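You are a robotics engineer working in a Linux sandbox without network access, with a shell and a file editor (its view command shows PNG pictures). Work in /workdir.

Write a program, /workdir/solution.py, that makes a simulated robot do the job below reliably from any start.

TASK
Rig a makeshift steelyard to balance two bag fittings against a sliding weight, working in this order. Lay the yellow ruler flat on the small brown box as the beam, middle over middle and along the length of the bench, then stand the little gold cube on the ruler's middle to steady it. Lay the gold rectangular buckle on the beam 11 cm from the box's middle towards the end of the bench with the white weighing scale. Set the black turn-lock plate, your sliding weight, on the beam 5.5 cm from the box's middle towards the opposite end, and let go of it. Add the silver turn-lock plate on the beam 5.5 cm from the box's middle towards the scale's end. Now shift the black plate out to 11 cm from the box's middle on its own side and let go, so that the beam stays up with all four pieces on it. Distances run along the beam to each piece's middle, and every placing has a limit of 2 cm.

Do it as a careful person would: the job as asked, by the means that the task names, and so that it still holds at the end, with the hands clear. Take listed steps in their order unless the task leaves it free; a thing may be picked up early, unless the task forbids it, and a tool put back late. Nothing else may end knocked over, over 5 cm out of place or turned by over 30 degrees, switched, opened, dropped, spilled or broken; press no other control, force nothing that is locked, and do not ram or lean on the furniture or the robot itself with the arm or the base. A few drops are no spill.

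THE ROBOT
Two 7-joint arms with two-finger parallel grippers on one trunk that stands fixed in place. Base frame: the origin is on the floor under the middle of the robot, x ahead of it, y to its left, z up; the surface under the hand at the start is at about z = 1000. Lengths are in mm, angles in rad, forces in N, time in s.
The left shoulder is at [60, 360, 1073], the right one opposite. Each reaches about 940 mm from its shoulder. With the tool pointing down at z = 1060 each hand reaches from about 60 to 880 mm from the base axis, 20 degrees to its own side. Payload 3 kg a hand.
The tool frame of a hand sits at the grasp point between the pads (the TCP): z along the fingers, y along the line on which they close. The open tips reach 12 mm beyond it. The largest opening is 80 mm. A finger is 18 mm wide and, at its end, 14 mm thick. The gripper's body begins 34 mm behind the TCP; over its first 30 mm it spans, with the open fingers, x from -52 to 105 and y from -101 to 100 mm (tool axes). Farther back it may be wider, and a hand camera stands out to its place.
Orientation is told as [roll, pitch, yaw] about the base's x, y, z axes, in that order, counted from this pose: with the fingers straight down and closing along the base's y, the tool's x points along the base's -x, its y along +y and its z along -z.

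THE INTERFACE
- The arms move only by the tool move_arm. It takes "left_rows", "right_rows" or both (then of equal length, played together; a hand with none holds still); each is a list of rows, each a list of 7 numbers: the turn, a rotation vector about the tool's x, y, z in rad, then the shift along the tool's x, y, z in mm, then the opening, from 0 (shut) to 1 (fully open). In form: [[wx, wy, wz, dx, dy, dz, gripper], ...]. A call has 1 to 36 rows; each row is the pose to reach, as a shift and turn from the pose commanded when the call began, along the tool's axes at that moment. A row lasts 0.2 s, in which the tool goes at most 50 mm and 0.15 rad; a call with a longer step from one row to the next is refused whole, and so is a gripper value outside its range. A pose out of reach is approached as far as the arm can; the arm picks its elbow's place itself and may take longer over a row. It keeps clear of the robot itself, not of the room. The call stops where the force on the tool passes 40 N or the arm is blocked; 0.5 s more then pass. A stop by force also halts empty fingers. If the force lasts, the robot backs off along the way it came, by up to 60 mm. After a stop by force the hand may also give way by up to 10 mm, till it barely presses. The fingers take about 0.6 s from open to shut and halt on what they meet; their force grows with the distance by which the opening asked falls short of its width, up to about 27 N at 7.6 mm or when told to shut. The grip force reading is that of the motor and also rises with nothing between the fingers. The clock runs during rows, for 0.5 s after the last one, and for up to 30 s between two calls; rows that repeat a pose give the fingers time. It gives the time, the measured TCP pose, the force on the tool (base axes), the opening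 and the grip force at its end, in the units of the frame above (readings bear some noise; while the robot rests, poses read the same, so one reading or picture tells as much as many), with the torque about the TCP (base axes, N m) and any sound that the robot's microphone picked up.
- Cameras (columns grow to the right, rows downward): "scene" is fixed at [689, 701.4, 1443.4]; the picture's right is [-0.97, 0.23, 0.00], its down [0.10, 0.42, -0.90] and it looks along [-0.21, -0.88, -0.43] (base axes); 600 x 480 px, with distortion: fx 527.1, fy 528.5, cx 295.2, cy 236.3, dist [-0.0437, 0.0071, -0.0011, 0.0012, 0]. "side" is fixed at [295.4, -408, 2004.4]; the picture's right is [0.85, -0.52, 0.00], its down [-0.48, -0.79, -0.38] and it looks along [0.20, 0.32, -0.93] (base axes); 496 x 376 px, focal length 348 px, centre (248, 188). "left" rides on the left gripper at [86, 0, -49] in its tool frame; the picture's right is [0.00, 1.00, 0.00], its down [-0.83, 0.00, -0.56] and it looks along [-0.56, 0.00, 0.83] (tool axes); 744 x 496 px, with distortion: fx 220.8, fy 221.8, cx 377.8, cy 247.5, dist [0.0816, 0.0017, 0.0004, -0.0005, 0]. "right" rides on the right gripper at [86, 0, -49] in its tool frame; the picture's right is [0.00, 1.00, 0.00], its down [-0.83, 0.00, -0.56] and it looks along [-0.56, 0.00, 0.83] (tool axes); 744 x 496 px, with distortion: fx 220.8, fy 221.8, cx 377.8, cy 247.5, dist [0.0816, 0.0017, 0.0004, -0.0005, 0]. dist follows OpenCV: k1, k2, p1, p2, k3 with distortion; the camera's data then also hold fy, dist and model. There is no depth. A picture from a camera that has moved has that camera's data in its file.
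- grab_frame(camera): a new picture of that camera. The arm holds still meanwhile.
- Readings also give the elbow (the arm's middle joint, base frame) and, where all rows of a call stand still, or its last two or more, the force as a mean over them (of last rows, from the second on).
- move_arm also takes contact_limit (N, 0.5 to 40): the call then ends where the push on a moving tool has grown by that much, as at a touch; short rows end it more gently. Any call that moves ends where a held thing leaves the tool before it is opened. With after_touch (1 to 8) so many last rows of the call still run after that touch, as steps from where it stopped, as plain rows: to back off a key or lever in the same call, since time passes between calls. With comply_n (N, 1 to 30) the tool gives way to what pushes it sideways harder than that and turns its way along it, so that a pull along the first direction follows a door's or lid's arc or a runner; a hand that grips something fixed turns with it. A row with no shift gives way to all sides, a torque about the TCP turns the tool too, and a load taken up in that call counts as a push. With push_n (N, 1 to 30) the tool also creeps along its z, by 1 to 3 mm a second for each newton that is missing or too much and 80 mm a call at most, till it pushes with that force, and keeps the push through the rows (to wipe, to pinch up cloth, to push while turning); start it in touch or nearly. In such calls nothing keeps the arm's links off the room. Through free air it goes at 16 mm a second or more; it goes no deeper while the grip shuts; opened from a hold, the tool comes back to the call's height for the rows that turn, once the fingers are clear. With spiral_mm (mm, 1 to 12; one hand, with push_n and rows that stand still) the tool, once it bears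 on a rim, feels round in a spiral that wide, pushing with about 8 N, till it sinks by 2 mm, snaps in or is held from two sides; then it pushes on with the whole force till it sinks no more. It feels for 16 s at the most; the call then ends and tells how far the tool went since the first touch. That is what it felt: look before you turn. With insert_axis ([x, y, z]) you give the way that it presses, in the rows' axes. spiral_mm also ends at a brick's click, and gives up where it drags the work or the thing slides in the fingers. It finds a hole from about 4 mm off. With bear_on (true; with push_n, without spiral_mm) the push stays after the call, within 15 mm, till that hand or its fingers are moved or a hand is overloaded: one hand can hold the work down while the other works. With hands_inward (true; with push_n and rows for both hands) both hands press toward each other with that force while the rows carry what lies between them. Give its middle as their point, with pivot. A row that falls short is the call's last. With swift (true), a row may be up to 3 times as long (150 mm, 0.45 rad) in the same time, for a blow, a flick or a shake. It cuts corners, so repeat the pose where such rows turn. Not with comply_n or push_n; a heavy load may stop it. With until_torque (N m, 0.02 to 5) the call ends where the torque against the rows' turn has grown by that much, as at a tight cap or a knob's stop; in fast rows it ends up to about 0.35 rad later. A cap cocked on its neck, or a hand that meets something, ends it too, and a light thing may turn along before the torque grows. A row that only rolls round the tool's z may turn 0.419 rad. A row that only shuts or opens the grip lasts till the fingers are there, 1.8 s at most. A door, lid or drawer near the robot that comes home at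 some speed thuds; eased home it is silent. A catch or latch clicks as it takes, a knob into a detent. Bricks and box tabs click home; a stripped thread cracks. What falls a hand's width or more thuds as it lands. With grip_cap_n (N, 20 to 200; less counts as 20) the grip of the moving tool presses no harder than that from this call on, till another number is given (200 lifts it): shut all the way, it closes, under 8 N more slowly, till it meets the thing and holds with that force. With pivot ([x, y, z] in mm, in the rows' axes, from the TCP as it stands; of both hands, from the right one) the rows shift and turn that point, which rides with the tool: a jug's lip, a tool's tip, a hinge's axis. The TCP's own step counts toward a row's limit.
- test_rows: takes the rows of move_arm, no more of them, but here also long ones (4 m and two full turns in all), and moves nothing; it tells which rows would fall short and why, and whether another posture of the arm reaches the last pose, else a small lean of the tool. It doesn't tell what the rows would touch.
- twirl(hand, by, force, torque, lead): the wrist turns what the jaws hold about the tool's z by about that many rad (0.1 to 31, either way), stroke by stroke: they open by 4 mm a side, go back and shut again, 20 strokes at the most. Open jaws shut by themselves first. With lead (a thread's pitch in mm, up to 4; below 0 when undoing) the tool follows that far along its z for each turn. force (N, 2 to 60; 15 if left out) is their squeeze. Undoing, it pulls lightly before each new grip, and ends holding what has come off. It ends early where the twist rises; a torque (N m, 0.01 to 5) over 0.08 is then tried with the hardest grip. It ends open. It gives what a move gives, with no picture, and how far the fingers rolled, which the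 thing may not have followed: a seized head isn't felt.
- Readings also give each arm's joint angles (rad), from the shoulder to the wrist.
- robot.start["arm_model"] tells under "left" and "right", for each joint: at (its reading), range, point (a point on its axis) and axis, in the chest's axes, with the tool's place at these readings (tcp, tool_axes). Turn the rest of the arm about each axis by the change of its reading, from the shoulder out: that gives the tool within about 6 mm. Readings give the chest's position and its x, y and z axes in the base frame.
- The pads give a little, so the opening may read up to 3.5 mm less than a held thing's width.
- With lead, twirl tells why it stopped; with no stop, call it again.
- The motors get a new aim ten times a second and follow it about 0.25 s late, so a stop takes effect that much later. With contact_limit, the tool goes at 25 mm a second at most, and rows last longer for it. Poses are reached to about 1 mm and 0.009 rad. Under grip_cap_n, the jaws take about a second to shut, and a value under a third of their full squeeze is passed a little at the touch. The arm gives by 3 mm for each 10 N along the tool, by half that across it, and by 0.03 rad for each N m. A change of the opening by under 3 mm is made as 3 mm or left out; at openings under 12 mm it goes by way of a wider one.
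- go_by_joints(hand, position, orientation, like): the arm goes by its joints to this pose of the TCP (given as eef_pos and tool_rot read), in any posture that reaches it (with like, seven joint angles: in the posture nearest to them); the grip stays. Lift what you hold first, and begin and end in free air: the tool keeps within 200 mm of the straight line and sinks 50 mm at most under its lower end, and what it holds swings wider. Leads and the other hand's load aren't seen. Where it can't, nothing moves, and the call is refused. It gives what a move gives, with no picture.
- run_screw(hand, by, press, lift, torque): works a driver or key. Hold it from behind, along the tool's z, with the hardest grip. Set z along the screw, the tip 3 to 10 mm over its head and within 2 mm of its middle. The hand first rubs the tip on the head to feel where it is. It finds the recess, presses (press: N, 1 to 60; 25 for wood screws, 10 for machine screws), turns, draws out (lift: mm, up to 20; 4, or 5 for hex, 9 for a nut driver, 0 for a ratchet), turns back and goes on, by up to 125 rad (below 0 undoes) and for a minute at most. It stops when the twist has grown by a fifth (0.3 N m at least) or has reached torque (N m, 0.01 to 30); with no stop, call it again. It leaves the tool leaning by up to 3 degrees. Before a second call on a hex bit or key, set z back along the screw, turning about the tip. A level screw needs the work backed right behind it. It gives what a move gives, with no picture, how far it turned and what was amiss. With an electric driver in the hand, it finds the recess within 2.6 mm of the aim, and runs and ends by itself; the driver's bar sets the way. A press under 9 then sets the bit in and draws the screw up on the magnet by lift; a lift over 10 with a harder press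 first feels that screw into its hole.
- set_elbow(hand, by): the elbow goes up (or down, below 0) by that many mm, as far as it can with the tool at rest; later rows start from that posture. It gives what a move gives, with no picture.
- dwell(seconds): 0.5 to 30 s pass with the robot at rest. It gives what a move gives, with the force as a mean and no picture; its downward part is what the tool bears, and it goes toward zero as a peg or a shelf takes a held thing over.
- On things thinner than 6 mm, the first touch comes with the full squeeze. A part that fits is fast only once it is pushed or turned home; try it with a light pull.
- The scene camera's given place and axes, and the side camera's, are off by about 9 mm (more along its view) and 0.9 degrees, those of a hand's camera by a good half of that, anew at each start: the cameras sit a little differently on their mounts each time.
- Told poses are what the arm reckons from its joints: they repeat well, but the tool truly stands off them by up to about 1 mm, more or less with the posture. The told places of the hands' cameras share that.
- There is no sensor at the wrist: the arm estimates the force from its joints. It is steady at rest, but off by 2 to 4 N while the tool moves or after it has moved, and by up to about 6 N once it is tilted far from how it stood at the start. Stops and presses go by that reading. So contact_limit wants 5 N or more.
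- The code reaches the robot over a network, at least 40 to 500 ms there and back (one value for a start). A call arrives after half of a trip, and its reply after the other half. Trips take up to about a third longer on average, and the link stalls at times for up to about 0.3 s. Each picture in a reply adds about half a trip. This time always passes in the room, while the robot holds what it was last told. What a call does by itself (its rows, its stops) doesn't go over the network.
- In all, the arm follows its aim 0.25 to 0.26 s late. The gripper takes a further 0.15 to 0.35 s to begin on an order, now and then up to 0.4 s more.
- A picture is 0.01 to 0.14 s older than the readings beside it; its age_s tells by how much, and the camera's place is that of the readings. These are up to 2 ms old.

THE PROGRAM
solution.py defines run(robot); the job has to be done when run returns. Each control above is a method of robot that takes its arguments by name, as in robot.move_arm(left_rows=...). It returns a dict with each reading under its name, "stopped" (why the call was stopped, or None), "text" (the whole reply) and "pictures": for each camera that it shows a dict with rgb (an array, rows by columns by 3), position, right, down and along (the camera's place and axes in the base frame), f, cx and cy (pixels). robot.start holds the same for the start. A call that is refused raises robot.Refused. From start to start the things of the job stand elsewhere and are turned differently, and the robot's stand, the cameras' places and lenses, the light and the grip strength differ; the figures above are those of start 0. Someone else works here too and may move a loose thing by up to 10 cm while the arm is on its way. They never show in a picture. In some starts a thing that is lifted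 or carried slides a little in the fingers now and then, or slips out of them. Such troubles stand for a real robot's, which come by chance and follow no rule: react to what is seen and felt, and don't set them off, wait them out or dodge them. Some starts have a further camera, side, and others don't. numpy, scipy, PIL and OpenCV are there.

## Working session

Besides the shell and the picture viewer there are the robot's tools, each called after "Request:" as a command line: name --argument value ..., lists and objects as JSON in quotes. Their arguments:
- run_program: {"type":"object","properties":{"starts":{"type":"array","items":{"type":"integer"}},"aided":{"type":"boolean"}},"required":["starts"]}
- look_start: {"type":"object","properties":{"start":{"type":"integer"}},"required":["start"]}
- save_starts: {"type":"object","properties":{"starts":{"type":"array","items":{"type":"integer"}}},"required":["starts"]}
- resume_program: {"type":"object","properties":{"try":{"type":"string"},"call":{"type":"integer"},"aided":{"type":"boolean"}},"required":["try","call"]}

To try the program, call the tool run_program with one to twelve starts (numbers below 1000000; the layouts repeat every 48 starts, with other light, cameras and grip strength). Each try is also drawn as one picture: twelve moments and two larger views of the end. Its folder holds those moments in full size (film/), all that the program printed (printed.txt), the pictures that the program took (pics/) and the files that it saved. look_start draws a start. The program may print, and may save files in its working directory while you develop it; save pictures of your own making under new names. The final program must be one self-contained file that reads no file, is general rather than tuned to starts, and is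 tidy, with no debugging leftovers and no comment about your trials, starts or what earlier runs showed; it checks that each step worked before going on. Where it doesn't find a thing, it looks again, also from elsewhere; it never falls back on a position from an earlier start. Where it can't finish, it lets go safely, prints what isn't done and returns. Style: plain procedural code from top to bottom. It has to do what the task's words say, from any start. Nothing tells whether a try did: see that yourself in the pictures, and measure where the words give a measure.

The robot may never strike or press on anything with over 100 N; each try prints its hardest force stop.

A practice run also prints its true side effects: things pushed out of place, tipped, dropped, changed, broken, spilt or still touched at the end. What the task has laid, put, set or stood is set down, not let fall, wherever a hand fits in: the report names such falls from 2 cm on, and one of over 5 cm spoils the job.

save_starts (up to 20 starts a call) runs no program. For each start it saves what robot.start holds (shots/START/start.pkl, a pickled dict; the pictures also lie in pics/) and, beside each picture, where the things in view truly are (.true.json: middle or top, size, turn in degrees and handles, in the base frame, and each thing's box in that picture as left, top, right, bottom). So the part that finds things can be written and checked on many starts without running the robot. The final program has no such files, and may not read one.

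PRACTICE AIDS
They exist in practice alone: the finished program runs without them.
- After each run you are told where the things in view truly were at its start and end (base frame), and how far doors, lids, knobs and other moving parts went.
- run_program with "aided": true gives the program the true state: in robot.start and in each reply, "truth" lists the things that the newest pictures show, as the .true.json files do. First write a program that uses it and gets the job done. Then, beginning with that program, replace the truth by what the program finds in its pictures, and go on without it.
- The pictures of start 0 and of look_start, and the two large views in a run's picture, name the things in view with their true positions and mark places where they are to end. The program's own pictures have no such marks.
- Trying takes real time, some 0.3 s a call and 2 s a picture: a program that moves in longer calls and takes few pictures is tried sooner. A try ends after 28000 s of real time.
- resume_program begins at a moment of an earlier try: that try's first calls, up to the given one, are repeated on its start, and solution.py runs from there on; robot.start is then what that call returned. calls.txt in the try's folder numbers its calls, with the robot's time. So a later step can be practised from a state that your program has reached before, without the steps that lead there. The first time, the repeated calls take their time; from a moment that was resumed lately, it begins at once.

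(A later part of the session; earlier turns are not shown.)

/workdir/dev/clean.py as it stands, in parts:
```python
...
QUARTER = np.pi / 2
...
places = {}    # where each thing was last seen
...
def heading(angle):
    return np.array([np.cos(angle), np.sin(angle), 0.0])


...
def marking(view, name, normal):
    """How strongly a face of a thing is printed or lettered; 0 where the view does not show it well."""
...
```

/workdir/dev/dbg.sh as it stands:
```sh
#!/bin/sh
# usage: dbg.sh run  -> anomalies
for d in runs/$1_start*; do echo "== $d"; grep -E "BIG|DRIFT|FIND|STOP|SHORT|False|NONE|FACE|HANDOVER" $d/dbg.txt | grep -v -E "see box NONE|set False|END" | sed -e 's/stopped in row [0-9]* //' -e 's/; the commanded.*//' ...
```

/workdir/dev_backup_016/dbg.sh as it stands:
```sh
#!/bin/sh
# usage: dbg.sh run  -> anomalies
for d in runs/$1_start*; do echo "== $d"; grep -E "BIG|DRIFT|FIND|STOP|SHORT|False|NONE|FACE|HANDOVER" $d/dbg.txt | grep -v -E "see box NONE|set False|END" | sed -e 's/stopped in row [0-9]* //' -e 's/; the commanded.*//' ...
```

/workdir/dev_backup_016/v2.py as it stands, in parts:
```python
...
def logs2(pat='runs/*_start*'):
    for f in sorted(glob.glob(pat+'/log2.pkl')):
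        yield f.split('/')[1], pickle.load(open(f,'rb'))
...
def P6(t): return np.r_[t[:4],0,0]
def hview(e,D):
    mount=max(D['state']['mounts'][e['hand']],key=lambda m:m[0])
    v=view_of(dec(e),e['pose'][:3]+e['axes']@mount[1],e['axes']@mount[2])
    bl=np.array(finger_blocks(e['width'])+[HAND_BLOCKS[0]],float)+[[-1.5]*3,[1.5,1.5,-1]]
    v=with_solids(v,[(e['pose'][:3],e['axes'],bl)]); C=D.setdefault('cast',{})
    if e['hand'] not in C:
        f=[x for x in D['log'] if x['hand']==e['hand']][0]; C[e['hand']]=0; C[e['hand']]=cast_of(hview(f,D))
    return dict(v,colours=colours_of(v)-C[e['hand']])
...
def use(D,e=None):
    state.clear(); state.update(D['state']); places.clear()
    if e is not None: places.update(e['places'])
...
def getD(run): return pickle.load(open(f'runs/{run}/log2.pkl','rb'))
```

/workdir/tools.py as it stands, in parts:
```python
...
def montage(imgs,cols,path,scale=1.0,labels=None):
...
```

```bash
cd /workdir && grep -v DRIFT runs/019_start57/dbg.txt | sed -e 's/stopped in row [0-9]* //' -e 's/; the commanded.*//' -e 's/  */ /g' | cut -c1-130 | head -60; echo ======; grep -v DRIFT runs/019_start53/dbg.txt | sed -e 's/stopped in row [0-9]* //' -e 's/; the commanded.*//' -e 's/  */ /g' | cut -c1-130 | head -48
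```

```text
 32.5 survey 114s box (670 -52 1000 y90) err 0 -2 0 a0; ruler (604 -530 1000 y89) err -2 -2 0 a0; cube (605 -183 1000 y71) err 0 -
 32.5 PLAN 8s ruler 0 -> buckle left turn 180 lean 0 off 0 lift 0 [ 761.7 247.5 1000. 1.6]
 68.5 #8 see buckle (716 146 1000 y136) err 0 0 0 a0 fit 0.76 2.4s
 77.5 #9 see buckle (717 144 1000 y136) err 1 -2 0 a1 fit 0.63 3.1s
 79.7 pick True w 35.9 h 0.1 buckle (716 146 1000 y136) err 0 0 0 a0
 85.8 release buckle (762 247 1001 y89) err 0 -1 0 a0 ruler tilt 0.0
 89.8 set True
 89.8 PLAN 23s ruler 0 -> cube right turn 0 lean 0 off 0 lift 4 [ 489.2 -170.9 1000. 6.3]
 105.2 #10 see cube (605 -182 1000 y72) err 0 0 0 a0 fit 0.72 1.1s
 110.3 #11 see cube (605 -181 1000 y71) err 0 1 0 a0 fit 0.63 1.1s
 112.3 pick True w 21.6 h 0.5 cube (605 -182 1000 y72) err 1 0 0 a0
 119.1 release cube (489 -171 1001 y359) err 1 -1 1 a0 ruler tilt 0.0
 123.2 set True
 123.2 PLAN 6s ruler 0 -> ruler right turn 180 lean 0 off 0 lift 0 [ 669.9 -52. 1070. 4.7]
 128.5 #12 see ruler (606 -527 1000 y89) err 0 1 0 a-1 fit 0.73 3.9s
 137.3 #13 see ruler NONE fit 0.00 1.7s
 137.3 check False ruler moved
 140.7 pick False w 50.6 ruler (606 -530 1000 y89) err -89 6 0 a-2 BIG
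 140.7 FIND ruler [ 606. -530. 1000.] true [ 695 -536 1000 0]
 144.9 #14 see ruler (694 -539 1000 y90) err -1 -3 0 a0 fit 0.79 18.5s
 152.9 #15 see ruler (695 -538 1000 y90) err 0 -2 0 a0 fit 0.78 5.8s
 152.9 PLAN 2s ruler 0 -> ruler right turn 180 lean 0 off 0 lift 0 [ 669.9 -52. 1070. 4.7]
 163.3 #16 see ruler (694 -536 1000 y90) err -1 0 0 a0 fit 0.72 0.7s
 171.9 #17 see ruler (695 -538 1000 y90) err 0 -2 0 a0 fit 0.61 2.1s
 174.2 pick True w 33.0 h 0.3 ruler (694 -538 1000 y90) err -1 -2 0 a0
 175.7 STOP (right hand): the held thing left the tool
 178.1 TRAVEL SHORT right [ 666.9 -430.9 1041.6 -0.87 -0. ] [ 669.89 -51.96 1106.3 1.56 0. ]
 178.1 set False
 178.1 set False
 181.3 FIND ruler [ 667. -431. 1042.] true [ 675 -460 1000 0]
 184.0 #18 see ruler (673 -461 1000 y118) err -2 -1 0 a0 fit 0.79 12.1s
 191.2 #19 see ruler (675 -461 1000 y118) err 0 -1 0 a0 fit 0.74 6.1s
 196.8 #20 see ruler (675 -461 1000 y118) err 0 -1 0 a0 fit 0.72 2.3s
 196.8 mark ruler (0, 0, 1) 0.0064
 196.8 #20 see ruler NONE fit 0.72 0.0s
 196.8 FACE False ruler (675 -461 1000 y118) err 0 -1 0 a0
 196.8 PLAN 10s ruler 0 -> ruler right turn 180 lean 0 off 0 lift 0 [ 669.9 -52. 1070. 1.6]
 202.8 #21 see ruler (674 -459 1000 y118) err -1 1 0 a0 fit 0.72 1.5s
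 211.7 #22 see ruler (676 -461 1000 y118) err 1 -1 0 a0 fit 0.63 1.5s
 214.1 pick True w 33.0 h 0.2 ruler (675 -461 1000 y118) err 1 -1 0 a0
 215.3 STOP (right hand): the held thing left the tool
 217.6 TRAVEL SHORT right [ 613.3 -327.4 1042.5 -1.27 0. ] [ 519.89 -122.2 1205. -1.57 0. ]
 217.6 HANDOVER right [ 629. -362. 1000. -1.2 0. 1001. ]
 217.6 set False
 217.6 set False
 220.4 FIND ruler [ 613. -327. 1042.] true [ 629 -362 1000 0]
 224.0 #23 see ruler (628 -364 1000 y109) err -1 -2 0 a0 fit 0.78 17.8s
 232.1 #24 see ruler (629 -363 1000 y109) err 0 -1 0 a-1 fit 0.73 10.6s
 238.6 #25 see ruler (629 -363 1000 y109) err 0 -1 0 a0 fit 0.71 1.4s
 238.6 mark ruler (0, 0, 1) 0.0073
 238.6 #25 see ruler NONE fit 0.71 0.0s
 238.6 FACE False ruler (629 -363 1000 y109) err 0 -1 0 a0
 238.6 PLAN 9s ruler 0 -> ruler right turn 180 lean 0 off 0 lift 0 [ 669.9 -52. 1070. 1.6]
 244.3 #26 see ruler (629 -363 1000 y109) err 0 -1 0 a-1 fit 0.73 2.7s
 253.2 #27 see ruler (629 -363 1000 y109) err 0 -1 0 a-1 fit 0.65 2.4s
 255.6 pick True w 33.0 h 0.1 ruler (629 -363 1000 y109) err 0 0 0 a-1
 278.0 release ruler (629 -363 1000 y109) err 108 -362 -50 a-75 TILT 90 BIG ruler tilt 90.0
 279.4 release ruler (629 -363 1000 y109) err 108 -362 -50 a-75 TILT 90 BIG ruler tilt 90.0
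 293.1 HANDOVER left [ 521. 156. 1236. 1.6 180. 1238. ]
 304.9 #28 see box NONE fit 0.00 0.9s
======
 31.7 survey 245s box (719 48 1000 y88) err -1 -2 0 a-1; ruler (667 -411 1000 y89) err -1 1 0 a0; cube (527 -84 1000 y82) err -3 -
 31.7 PLAN 5s ruler 0 -> buckle left turn 270 lean -20 off 0 lift 0 [ 538.9 168.2 1000. 1.6]
 70.5 #8 see buckle (688 128 1000 y180) err -1 -2 0 a0 fit 0.58 1.1s
 79.6 #9 see buckle (688 125 1000 y0) err -1 -5 0 a0 fit 0.42 0.4s
 81.7 pick True w 43.8 h -0.1 buckle (688 128 1000 y0) err -1 -2 0 a0
 93.4 release buckle (539 168 1001 y89) err 2 0 0 a0 ruler tilt 0.0
 97.3 set True
 97.3 PLAN 1s ruler 0 -> ruler right turn 180 lean 0 off -20 lift 0 [ 718.9 48.2 1070. 4.7]
 106.3 #10 see ruler (668 -415 1000 y90) err 0 -3 0 a0 fit 0.73 1.9s
 114.9 #11 see ruler (668 -417 1000 y90) err 0 -5 0 a0 fit 0.56 2.3s
 117.2 pick True w 33.0 h -0.2 ruler (668 -411 1000 y90) err 0 1 0 a0
 129.4 #12 see box (636 3 1000 y79) err -1 -1 0 a1 fit 0.45 0.7s
 129.4 check False box moved
 131.3 set False
 131.3 STOP (right hand): the held thing left the tool
 132.1 TRAVEL SHORT right [ 716.6 27.2 1100.9 1.57 0.01] [ 667.82 -391.29 1035.8 -1.56 0. ]
 132.1 set False
 135.3 FIND ruler [ 717. 27. 1101.] true [ 717 47 1000 0]
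 139.8 #13 see ruler (716 49 1000 y90) err -1 2 0 a1 fit 0.74 27.3s
 151.3 #14 see ruler (716 49 1000 y90) err -1 2 0 a1 fit 0.73 12.7s
 162.5 #15 see ruler (716 48 1000 y90) err -1 1 0 a0 fit 0.70 2.7s
 162.5 mark ruler (0, 0, 1) 0.0068
 179.6 #16 see ruler (717 51 1000 y89) err 0 4 0 a0 fit 0.63 2.7s
 179.6 mark ruler (0, 0, 1) 0.0210
 179.6 FACE True ruler (717 51 1000 y89) err 0 4 0 a0
 179.6 PLAN 45s ruler 0 -> ruler left turn 180 lean 0 off -40 lift 0 [ 635.8 3.3 1070. 1.6]
 185.5 #17 see ruler (716 50 1000 y89) err -1 3 0 a0 fit 0.74 1.6s
 194.4 #18 see ruler (716 11 1000 y89) err -1 -36 0 a0 BIG fit 0.41 0.9s
 196.1 pick True w 33.0 h 0.0 ruler (716 51 1000 y89) err 0 4 0 a0
 202.2 #19 see box NONE fit 0.00 1.7s
 202.2 release ruler (636 3 1071 y89) err 0 3 0 a-1 ruler tilt 0.0
 206.0 set True
 210.6 #20 see box (637 3 1000 y78) err 0 -1 0 a-1 fit 0.56 0.9s
 210.6 #20 see ruler (636 -2 1070 y90) err 0 -2 0 a0 fit 0.65 1.6s
 210.6 PLAN 0s cube 0 -> cube right turn 270 lean 0 off 0 lift 4 [ 635.5 3.4 1073. 1.6]
 221.6 #21 see cube (529 -81 1000 y84) err -1 0 0 a2 fit 0.54 0.2s
 226.4 #22 see cube (531 -81 1000 y84) err 1 0 0 a2 fit 0.39 0.3s
 228.2 pick True w 21.8 h 0.5 cube (529 -81 1000 y84) err -1 0 0 a-1
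 234.1 release cube (636 3 1074 y90) err 0 0 0 a0 ruler tilt 0.0
 237.2 set True
 238.8 #23 see box (637 5 1000 y79) err 0 1 0 a0 fit 0.64 0.8s
 238.8 #23 see ruler (636 2 1070 y91) err 0 2 0 a0 fit 0.73 1.3s
 238.8 #23 see cube (637 3 1073 y91) err 1 0 0 a0 fit 0.63 0.6s
 238.8 PLAN 0s buckle 110 -> buckle left turn 270 lean 0 off 0 lift 0 [ 634.1 114.8 1073. 1.6]
 248.9 #24 see buckle (538 169 1000 y91) err 1 1 0 a2 fit 0.58 1.8s
 257.6 #25 see buckle (539 169 1000 y90) err 2 1 0 a0 fit 0.67 1.3s
 260.1 pick True w 44.0 h 0.0 buckle (538 169 1000 y91) err 1 2 0 a1
 266.2 release buckle (634 115 1074 y91) err 0 1 0 a0 ruler tilt 0.0
```

```bash
cd /workdir && cat > dev/t10.py <<'EOF'
exec(open('/workdir/dev/v2.py').read())
ims=[];lab=[]
for run,i in (('019_start57',20),('019_start57',25),('019_start53',15),('019_start53',16),('019_start57',29),('012_start6',None)):
    D=getD(run)
    if i is None: i=[k for k,e in enumerate(D['log']) if 'is_face_up' in e['tag']][0]
    e=D['log'][i]; use(D,e); v=hview(e,D); ims.append(np.clip(v['rgb'],0,255).astype(np.uint8)); lab.append('%s %d'%(run,i))
montage(ims,2,'v/a.png',1,lab)
EOF
python dev/t10.py; grep -h "mark ruler" runs/*/dbg.txt | awk '{print $NF}' | tr '\n' ' '; echo; grep -h "mark cube (0, 0, 1)" runs/*/dbg.txt | awk '{print $NF}' | tr '\n' ' '
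```

```text
0.0148 0.0021 0.0023 0.0145 0.0143 0.0132 0.0156 0.0133 0.0098 0.0112 0.0106 0.0134 0.0134 0.0143 0.0133 0.0068 0.0210 0.0064 0.0073 0.0100 0.0118 
0.0029 0.0023 0.0017 0.0040 0.0024 0.0018 0.0023 0.0009 0.0061 0.0032 0.0573 0.0586 0.0542 0.0585 0.0478 0.0976 0.0842 0.0523 0.0464 0.0689 0.0682 0.0465 0.0309 0.0566 0.0482 0.0790 0.0017 0.0008 0.0016 0.0027 0.0021 0.0033 0.0024 0.0008 0.0024 0.0032 0.0027 0.0006 0.0039 0.0041 0.0008 0.0029 0.0038 0.0023 0.0007 0.0029 0.0044 
```

View /workdir/v/a.png

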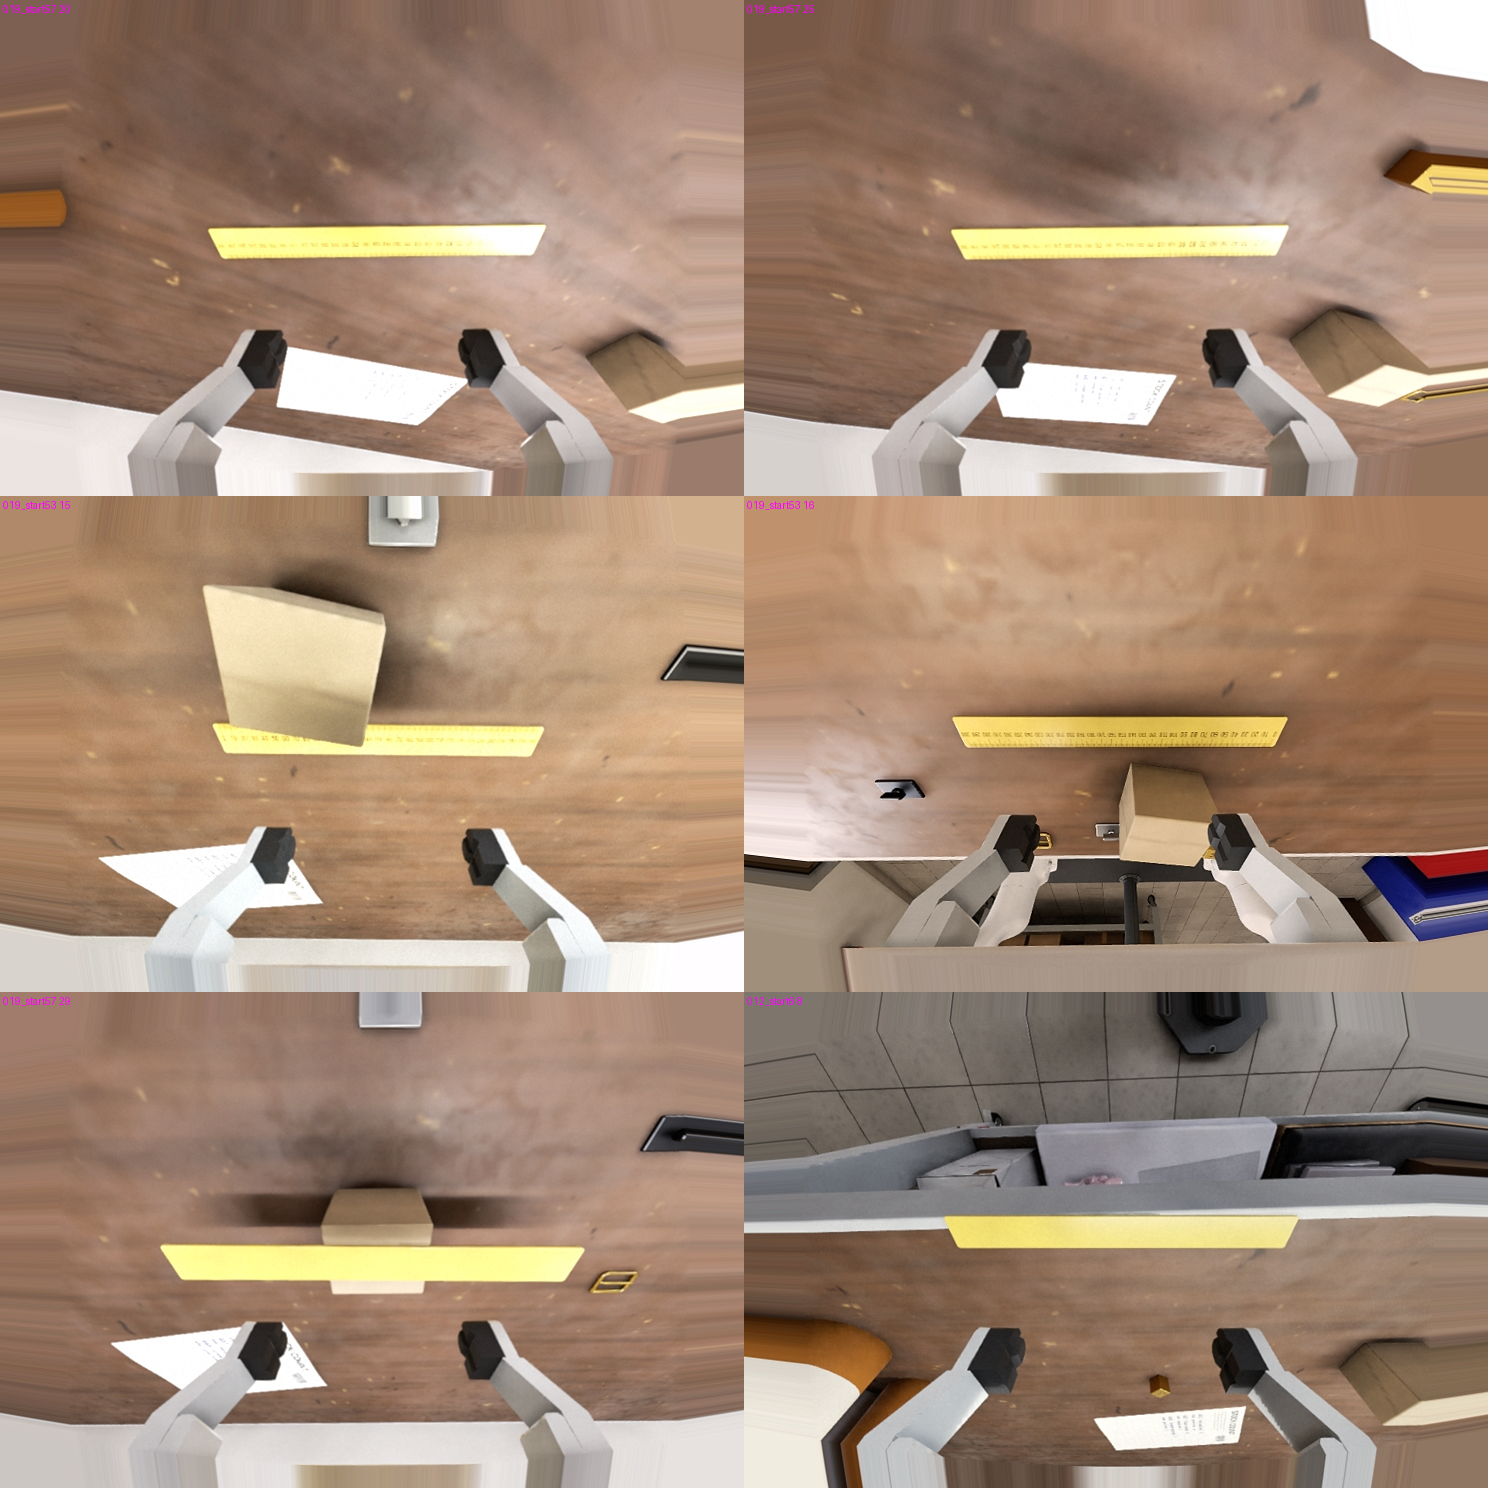

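```bash
cd /workdir && cat > dev/t11.py <<'EOF'
exec(open('/workdir/dev/v2.py').read())
up=[];down=[]
for pat in ('runs/01[0-9]_*',):
  for run,D in logs2(pat):
    for i,e in enumerate(D['log']):
        if e['tag']==['pick_up'] and 'ruler' in e['truth'] and abs(e['width']-51)<1 and e['pose'][2]>1050:
            t=e['truth']['ruler']; p=P6(t)
            if np.linalg.norm(e['pose'][:2]-t[:2])>130 or abs((e['pose'][:3]-p[:3])@heading(p[3]+QUARTER))>25 or 5<t[4]<175: continue
            use(D,e); v=hview(e,D); places['ruler']=p
            (up if t[4]<90 else down).append((round(float(marking(v,'ruler',(0,0,1))),4),run[1:],i))
print(len(up),sorted(up)[:10],np.median([u[0] for u in up])); print(down)
D=getD('019_start57')
for i,e in enumerate(D['log']):
    if e['tag']==['inspect_beam'] and i>28 and i<33:
        use(D,e); v=hview(e,D); places['ruler']=P6(e['truth']['ruler']); print(i,marking(v,'ruler',(0,0,1)))
EOF
python dev/t11.py; dev/dbg.sh 019 | grep -v -E "plate NONE|DRIFT True|ruler NONE" | awk '/==/{k=($0!~/57|53/)} k' | head -120
```

```text
86 [(0.0104, '19_start60', 8), (0.0116, '18_start60', 8), (0.0118, '18_start60', 13), (0.0123, '19_start60', 13), (0.0125, '16_start28', 8), (0.0127, '13_start28', 8), (0.013, '17_start53', 20), (0.0133, '17_start49', 11), (0.0141, '19_start65', 12), (0.0143, '11_start13', 13)] 0.0185
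[(0.0026, '10_start6', 8), (0.0026, '12_start6', 10)]
29 0.0011703981
32 0.0013046248
== runs/019_start13
252.0 SLIP
 256.1 FIND silver plate [ 458. 9. 1044.] true [ 459 10 1000 0]
== runs/019_start29
 77.3 #9 see ruler (389 -223 1000 y90) err 0 8 0 a1 BIG fit 0.62 3.9s
155.4 SLIP
 162.1 FIND buckle [ 645. 170. 1095.] true [ 639 183 1000 0]
== runs/019_start34
98.5 SLIP
 103.9 FIND ruler [ 594. -291. 1045.] true [ 594 -309 1000 0]
 120.5 FACE True ruler (592 -308 1000 y122) err -2 1 0 a0
138.2 SLIP
 142.8 FIND ruler [ 599. -251. 1042.] true [ 599 -271 1000 0]
 159.0 FACE True ruler (597 -272 1000 y145) err -2 -1 0 a1
175.4 SLIP
 179.3 FIND ruler [ 598. -270. 1036.] true [ 599 -271 1000 0]
 195.7 FACE True ruler (597 -271 1000 y146) err -2 0 0 a0
 239.8 check False cube moved
 242.7 pick False w 40.0 cube (626 -374 1000 y360) err 0 -1 0 a1
 242.7 FIND cube [ 626. -374. 1000.] true [ 626 -373 1000 0]
255.9 SLIP
 261.5 FIND cube [ 622. -152. 1047.] true [ 623 -209 1000 0]
 271.6 FACE True cube (622 -208 1000 y90) err -1 1 0 a1
314.3 SLIP
 319.8 FIND buckle [ 764. 220. 1036.] true [ 763 221 1000 0]
346.3 SLIP
 351.6 FIND buckle [ 793. 138. 1095.] true [ 784 160 1000 0]
== runs/019_start35
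 78.5 pick False w 51.1 ruler (833 -203 1000 y90) err 44 71 0 a1 BIG
 78.5 FIND ruler [ 833. -203. 1000.] true [ 789 -274 1000 0]
112.7 SLIP
 119.2 FIND ruler [ 761. -48. 1093.] true [ 783 -73 1000 0]
 137.0 FACE True ruler (784 -72 1000 y90) err 1 1 0 a0
158.4 SLIP
 162.9 FIND ruler [ 722. 2. 1091.] true [ 722 0 1070 0]
 189.6 FACE True ruler (724 2 1070 y89) err 2 2 0 a0
 214.7 #23 see ruler (722 -7 1070 y90) err 0 -7 0 a1 BIG fit 0.63 0.9s
== runs/019_start59
 80.3 #9 see buckle NONE 
 80.3 check False buckle moved
 83.9 pick False w 54.1 buckle (548 354 1000 y26) err -51 4 0 a7 BIG
 83.9 FIND buckle [ 548. 354. 1000.] true [ 599 350 1000 0]
 107.2 #13 see ruler (618 -236 1000 y89) err 0 7 0 a0 BIG fit 0.65 2.3s
274.4 SLIP
 279.4 FIND black plate [ 570. -12. 1104.] true [ 570 -8 1073 0]
== runs/019_start60
86.4 SLIP
 91.5 FIND ruler [ 607. -182. 1092.] true [ 612 -218 1000 0]
 113.6 FACE True ruler (614 -217 1000 y91) err 2 1 0 a0
== runs/019_start65
73.9 SLIP
 78.2 FIND cube [ 787. -246. 1046.] true [ 765 -198 1000 0]
 97.8 #13 see ruler (633 -112 1000 y89) err 1 97 0 a0 BIG fit 0.43 0.9s
 119.6 FACE True cube (764 -199 1000 y95) err -1 -1 0 a0
172.3 SLIP
 177.4 FIND buckle [ 562. 242. 1036.] true [ 562 242 1000 0]
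203.9 SLIP
 209.5 FIND buckle [ 594. 162. 1041.] true [ 574 214 1000 0]
235.9 SLIP
 241.3 FIND buckle [ 598. 154. 1043.] true [ 583 191 1000 0]
295.7 SLIP
 301.2 FIND black plate [ 632. 140. 1102.] true [ 634 174 1000 0]
== runs/019_start68
80.2 SLIP
 84.7 FIND ruler [ 582. -236. 1036.] true [ 583 -241 1000 0]
 103.6 FACE True ruler (582 -239 1000 y91) err -1 2 0 a1
 118.4 #14 see ruler (580 -144 1000 y91) err -3 97 0 a2 BIG fit 0.44 0.6s
 183.7 check False buckle moved
 187.3 pick False w 53.9 buckle (534 82 1000 y136) err 1 -2 0 a0
 187.3 FIND buckle [ 534. 82. 1000.] true [ 533 84 1000 0]
237.6 SLIP
 242.2 FIND black plate [ 632. 150. 1084.] true [ 630 186 1000 0]
== runs/019_start69
 79.1 #9 see ruler (680 -377 1000 y90) err 0 -8 0 a0 BIG fit 0.60 1.2s
118.1 SLIP
 125.3 FIND cube [ 785. -81. 1046.] true [ 789 -135 1000 0]
 137.8 FACE True cube (789 -134 1000 y88) err 0 1 0 a2
 152.7 #19 see cube NONE 
260.6 SLIP
 265.0 FIND silver plate [ 529. 24. 1060.] true [ 510 10 1000 0]
 276.9 FIND box [ 670. -1. 1000.] true [ 670 0 1000 0]
== runs/019_start71
 79.0 #9 see ruler (479 -230 1000 y90) err 0 9 0 a0 BIG fit 0.60 1.6s
113.1 SLIP
 118.4 FIND cube [ 622. -234. 1088.] true [ 644 -251 1000 90]
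 136.7 #18 see cube NONE fit 0.66 0.0s
 141.5 FACE False cube (644 -250 1000 y423) err 0 1 0 a1 TILT 90
 151.5 #20 see cube (698 -254 1000 y62) err 2 1 0 a-24 TILT 90 BIG fit 0.62 0.3s
 151.5 check False cube moved
 151.5 pick False w 39.4 cube (698 -254 1000 y422) err 2 1 0 a-24 TILT 90 BIG
 151.5 FIND cube [ 698. -254. 1000.] true [ 696 -255 1000 90]
 155.6 #21 see cube (729 -257 1000 y63) err 1 0 0 a-23 TILT 90 BIG fit 0.47 1.6s
 158.1 #22 see cube (728 -257 1000 y63) err 0 0 0 a-22 TILT 90 BIG fit 0.46 0.2s
 160.8 #23 see cube (729 -257 1000 y64) err 1 0 0 a-21 TILT 90 BIG fit 0.57 0.2s
 165.7 #24 see cube NONE 
 165.7 #24 see cube NONE 
 170.5 #25 see cube (728 -257 1000 y63) err 0 0 0 a-23 TILT 90 BIG fit 0.63 0.6s
 170.5 FACE False cube (728 -257 1000 y243) err 0 0 0 a-23 TILT 90 BIG
 179.1 #26 see cube (729 -257 1000 y62) err 1 0 0 a-24 TILT 90 BIG fit 0.59 0.4s
 184.4 #27 see cube (728 -256 1000 y70) err 0 1 0 a-16 TILT 90 BIG fit 0.51 0.5s
 186.8 pick True w 21.8 h 0.5 cube (729 -257 1000 y242) err 0 0 0 a27 TILT 90 BIG
 198.9 release cube (760 -300 1012 y270 p-69 r0) err 0 -11 11 a0 TILT 160 BIG ruler tilt 0.0
 203.2 FIND cube [ 760. -300. 1010.] true [ 760 -289 1000 180]
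 239.6 FACE False cube (760 -288 1000 y450) err 0 1 0 a0 TILT 180
 280.4 release cube (760 -299 1012 y270 p-69 r0) err 0 -10 11 a-1 TILT 110 BIG ruler tilt 0.0
 284.6 FIND cube [ 760. -299. 1010.] true [ 760 -285 1000 90]
 290.6 #37 see cube (761 -284 1000 y93) err 1 1 0 a9 TILT 90 BIG fit 0.53 1.2s
 320.8 FACE False cube (760 -284 1000 y358) err 0 1 0 a4 TILT 90
 344.1 pick True w 21.8 h 0.5 cube (761 -284 1000 y360) err 1 0 0 a22 TILT 90 BIG
 348.9 release cube (760 -300 1001 y360) err 1 0 0 a27 TILT 90 BIG ruler tilt 0.0
 362.3 #47 see cube (759 -300 1000 y91) err 0 0 0 a-20 TILT 90 BIG fit 0.55 0.2s
 367.2 #48 see cube (760 -299 1000 y90) err 1 1 0 a-21 TILT 90 BIG fit 0.53 0.5s
 375.8 #49 see cube (759 -299 1000 y89) err 0 1 0 a-22 TILT 90 BIG fit 0.60 0.2s
 387.3 #50 see cube (760 -299 1000 y359) err 1 1 0 a-21 TILT 90 BIG fit 0.57 0.2s
 387.3 FACE False cube (760 -299 1000 y719) err 1 1 0 a-21 TILT 90 BIG
 402.1 #51 see cube (760 -300 1000 y90) err 1 0 0 a-21 TILT 90 BIG fit 0.53 0.2s
 407.5 #52 see cube (761 -300 1000 y90) err 2 0 0 a-20 TILT 90 BIG fit 0.43 0.8s
 409.7 pick True w 21.8 h 0.5 cube (760 -300 1000 y720) err 1 0 0 a12 TILT 90 BIG
 414.0 release cube (760 -300 1001 y360) err 0 0 0 a23 TILT 90 BIG ruler tilt 0.0
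 427.2 #54 see cube (760 -299 1000 y1) err 0 1 0 a16 TILT 90 BIG fit 0.55 0.2s
```

```bash
cd /workdir; ls; cat build.sh; wc -l dev/p*.py; cat dev/p1_head.py
```

```text
build.sh
dev
dev_backup_016
pics
runs
shots
solution.py
start0
tools.py
v
#!/bin/sh
cd /workdir; cat dev/p1_head.py dev/p2_vision.py dev/p3_plan.py dev/p4_move.py dev/p5_job.py > dev/clean.py
if [ "$1" = clean ]; then cp dev/clean.py solution.py; else cat dev/clean.py $1 dev/p9_debug.py > solution.py; fi
python -c "import solution" && wc -l solution.py
  147 dev/p1_head.py
  303 dev/p2_vision.py
  239 dev/p3_plan.py
  134 dev/p4_move.py
  336 dev/p5_job.py
    6 dev/p8_test.py
   59 dev/p9_debug.py
   20 dev/pads.py
   37 dev/pads2.py
   20 dev/plantest.py
   23 dev/plantest2.py
 1324 total
"""Rig a steelyard: a ruler on a box, a cube on its middle, two fittings and a sliding weight.

Lengths are in mm and angles in rad, in the robot's base frame.
A thing's place is [x, y, z, yaw, pitch, roll] of the middle of its foot; yaw follows its long side.
A tool pose is [x, y, z, yaw, lean]; the lean is a turn about the line on which the fingers close.
"""
import itertools

import cv2
import numpy as np
from scipy.spatial.transform import Rotation

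QUARTER = np.pi / 2
HANDS = ("left", "right")
BENCH_TOP = 1000.0

# The job: each thing and its distance from the box's middle, positive towards the scale.
STEPS = (("ruler", 0), ("cube", 0), ("buckle", 110), ("black plate", -55),
         ("silver plate", 55), ("black plate", -110))
PLATES = ("black plate", "silver plate")
PIECES = ("cube", "buckle") + PLATES

# The things: length, width and height.
SIZE = {"box": (80, 70, 70), "ruler": (313, 34, 3), "cube": (22, 22, 22), "buckle": (45, 37, 5),
        "black plate": (42, 28, 17), "silver plate": (42, 28, 17)}

# Their shapes as blocks (lowest and highest corner), where one block is not enough.
PLATE_SHAPE = (((-20.4, -13.2, 0.3), (20.4, 13.2, 3.3)), ((-9.6, -1.9, 16), (9.6, 1.9, 16.5)))
SHAPE = {"black plate": PLATE_SHAPE, "silver plate": PLATE_SHAPE,
         "buckle": (((-17, 14.8, 1.5), (17, 17.8, 3.5)), ((-17, -17.8, 1.5), (17, -14.8, 3.5)),
                    ((18.9, -13, 1.5), (21.9, 13, 3.5)), ((-21.9, -13, 1.5), (-18.9, 13, 3.5)),
                    ((-17, -1, 3), (17, 1, 4.3)))}

# Their colours as bounds on yellowness, log(G G / R B), and redness, log(R / G); both are 0 for white.
COLOURLESS = ((-0.23, -0.2), (0.12, 0.14))
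TINT = {"bench": ((-0.13, 0.07), (0.05, 0.6)), "box": ((0.02, 0.0), (0.32, 0.45)),
        "ruler": ((0.12, -0.1), (9, 0.22)), "cube": ((0.22, 0.13), (9, 9)), "buckle": ((0.14, 0.09), (9, 9)),
        "black plate": COLOURLESS, "silver plate": COLOURLESS, "scale": ((-0.1, -0.1), (0.1, 0.05))}
LEAST_FIT = 0.36    # of a shape's edges to a picture's, for a thing to count as seen
LEAST_MARKING = 0.008    # for a face to count as printed or lettered
MAP_CORNER, MAP_STEP, MAP_SHAPE = (150, -1000), 4, (250, 500)

# Ways to hold each thing: the tool's yaw against its long side in degrees, the width between the
# pads (None for a grip askew, only good for a move on the bench), the finger tips' height over
# its foot, the largest lean in degrees, the offsets from its middle, and a cost.
PLATE_GRIPS = (((0,), 5.5, 7, 45, (0, -6, 6), 0), ((90,), 20, 7, 45, (0,), 15),
               ((-25, 25, -50, 50), None, 9, 45, (0,), 50))
GRIPS = {"ruler": (((0,), 33, 0, 15, (0, -20, 20, -40, 40, -60, 60, -80, 80, -100, 100), 0),),
         "cube": (((0, 90), 22, 4, 45, (0, -6, 6), 0), ((0, 90), 22, 13, 45, (0, -6, 6), 15),
                  ((22, 45, 68, 112, 135, 158), None, 12, 45, (0,), 50)),
         "buckle": (((0,), 36, 0, 45, (0, -10, 10), 0), ((90,), 44, 0, 45, (0, -8, 8), 3),
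                    ((22, 45, 68, 112, 135, 158), None, 0, 40, (0,), 50)),
         "black plate": PLATE_GRIPS, "silver plate": PLATE_GRIPS}
ROLL = 1.22    # how far the cube is tipped to settle on its next face

# The hand without its fingers, as blocks in the tool's axes (lowest and highest corner).
HAND_BLOCKS = (((-24, -102, -70), (24, 102, -34)), ((-33, -102, -112), (33, 102, -70)),
               ((-53, -19, -92), (-24, 19, -46)), ((70, -18, -88), (106, 18, -47)),
               ((33, -8, -106), (70, 8, -72)), ((-48, -48, -240), (48, 48, -112)))
PADS = (((-8.7, 40.2, -6), (8.5, 49.5, 9.2)), ((-8.7, -49.5, -6), (8.5, -40.2, 9.2)))  # dark, when open
TIP, FINGER_HALF_WIDTH, FULL_OPENING = 12.0, 9.0, 80.0
SHOULDER = {"left": np.array([60.0, 360.0, 1073.0]), "right": np.array([60.0, -360.0, 1073.0])}
OUTWARD = {"left": 1, "right": -1}
ARM_LENGTH, WRIST_BACK, WRIST_OFFSET, ARM_RADIUS = 719.0, 207.0, 88.0, 62.0
LAST_JOINT, LEAST_SPARE = (-3.45, 1.90), 4.0

# Where the left hand waits, and from where else it looks over the bench; the right hand mirrors it.
LOOKOUTS = ((400, 400, 1260, 0, 0.15), (640, 370, 1250, 0, 0.1),
            (640, 100, 1230, 0, 0.1), (440, 100, 1230, 0, 0.1))

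robot = None
places = {}    # where each thing was last seen
state = {}     # the latest readings, each hand's aim and camera, the bench's map, what is held or has fallen


class Stuck(Exception):
    """The job cannot be carried on."""


# ---------------------------------------------------------------- geometry

def heading(angle):
    return np.array([np.cos(angle), np.sin(angle), 0.0])


def nearest_angle(angle, to, period=2 * np.pi):
    return to + (angle - to + period / 2) % period - period / 2


def turn_z(angle):
    c, s = np.cos(angle), np.sin(angle)
    return np.array([[c, -s, 0], [s, c, 0], [0, 0, 1.0]])


def axes_of(place):
    return Rotation.from_euler("ZYX", place[..., 3:]).as_matrix()


def tool_axes(pose):
    c, s = np.cos(pose[4]), np.sin(pose[4])
    return turn_z(pose[3]) @ np.array([[-c, 0, -s], [0, 1, 0], [s, 0, -c]])


def shifted(pose, by):
    return np.r_[pose[:3] + by, pose[3:]]


def backed_off(pose, by):
    return shifted(pose, -by * tool_axes(pose)[:, 2])


def skin(blocks, spacing=7.0):
    """Points spread over the faces of some blocks."""
    points = []
    for low, high in blocks:
        ticks = [np.linspace(a, b, int(np.ceil((b - a) / spacing)) + 1) for a, b in zip(low, high)]
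        grid = np.stack(np.meshgrid(*ticks), -1).reshape(-1, 3)
        points.append(grid[(np.isclose(grid, low) | np.isclose(grid, high)).any(1)])
    return np.vstack(points)


def finger_blocks(opening):
    gap = opening / 2
    return [((-x, min(s * gap, s * (gap + y)), z0), (x, max(s * gap, s * (gap + y)), z1))
            for s in (-1, 1) for x, y, z0, z1 in ((9, 14, -6, TIP), (11, 26, -34, -6))]


def block_of(name):
    length, width, height = SIZE[name]
    return (-length / 2, -width / 2, 0), (length / 2, width / 2, height)


def shape_of(name):
    return np.array(SHAPE.get(name, [block_of(name)]), float)


def distance_to(points, place, size):
    """Distance of each point from a block that stands at a place; below 0 inside it."""
    local = (points - place[:3]) @ axes_of(place) - [0, 0, size[2] / 2]
    beyond = np.abs(local) - np.array(size) / 2
    return np.linalg.norm(np.maximum(beyond, 0), axis=-1) + np.minimum(beyond.max(-1), 0)


HAND_SKIN = skin(HAND_BLOCKS)
OPEN_HAND_SKIN = np.vstack([HAND_SKIN, skin(finger_blocks(FULL_OPENING))])
```

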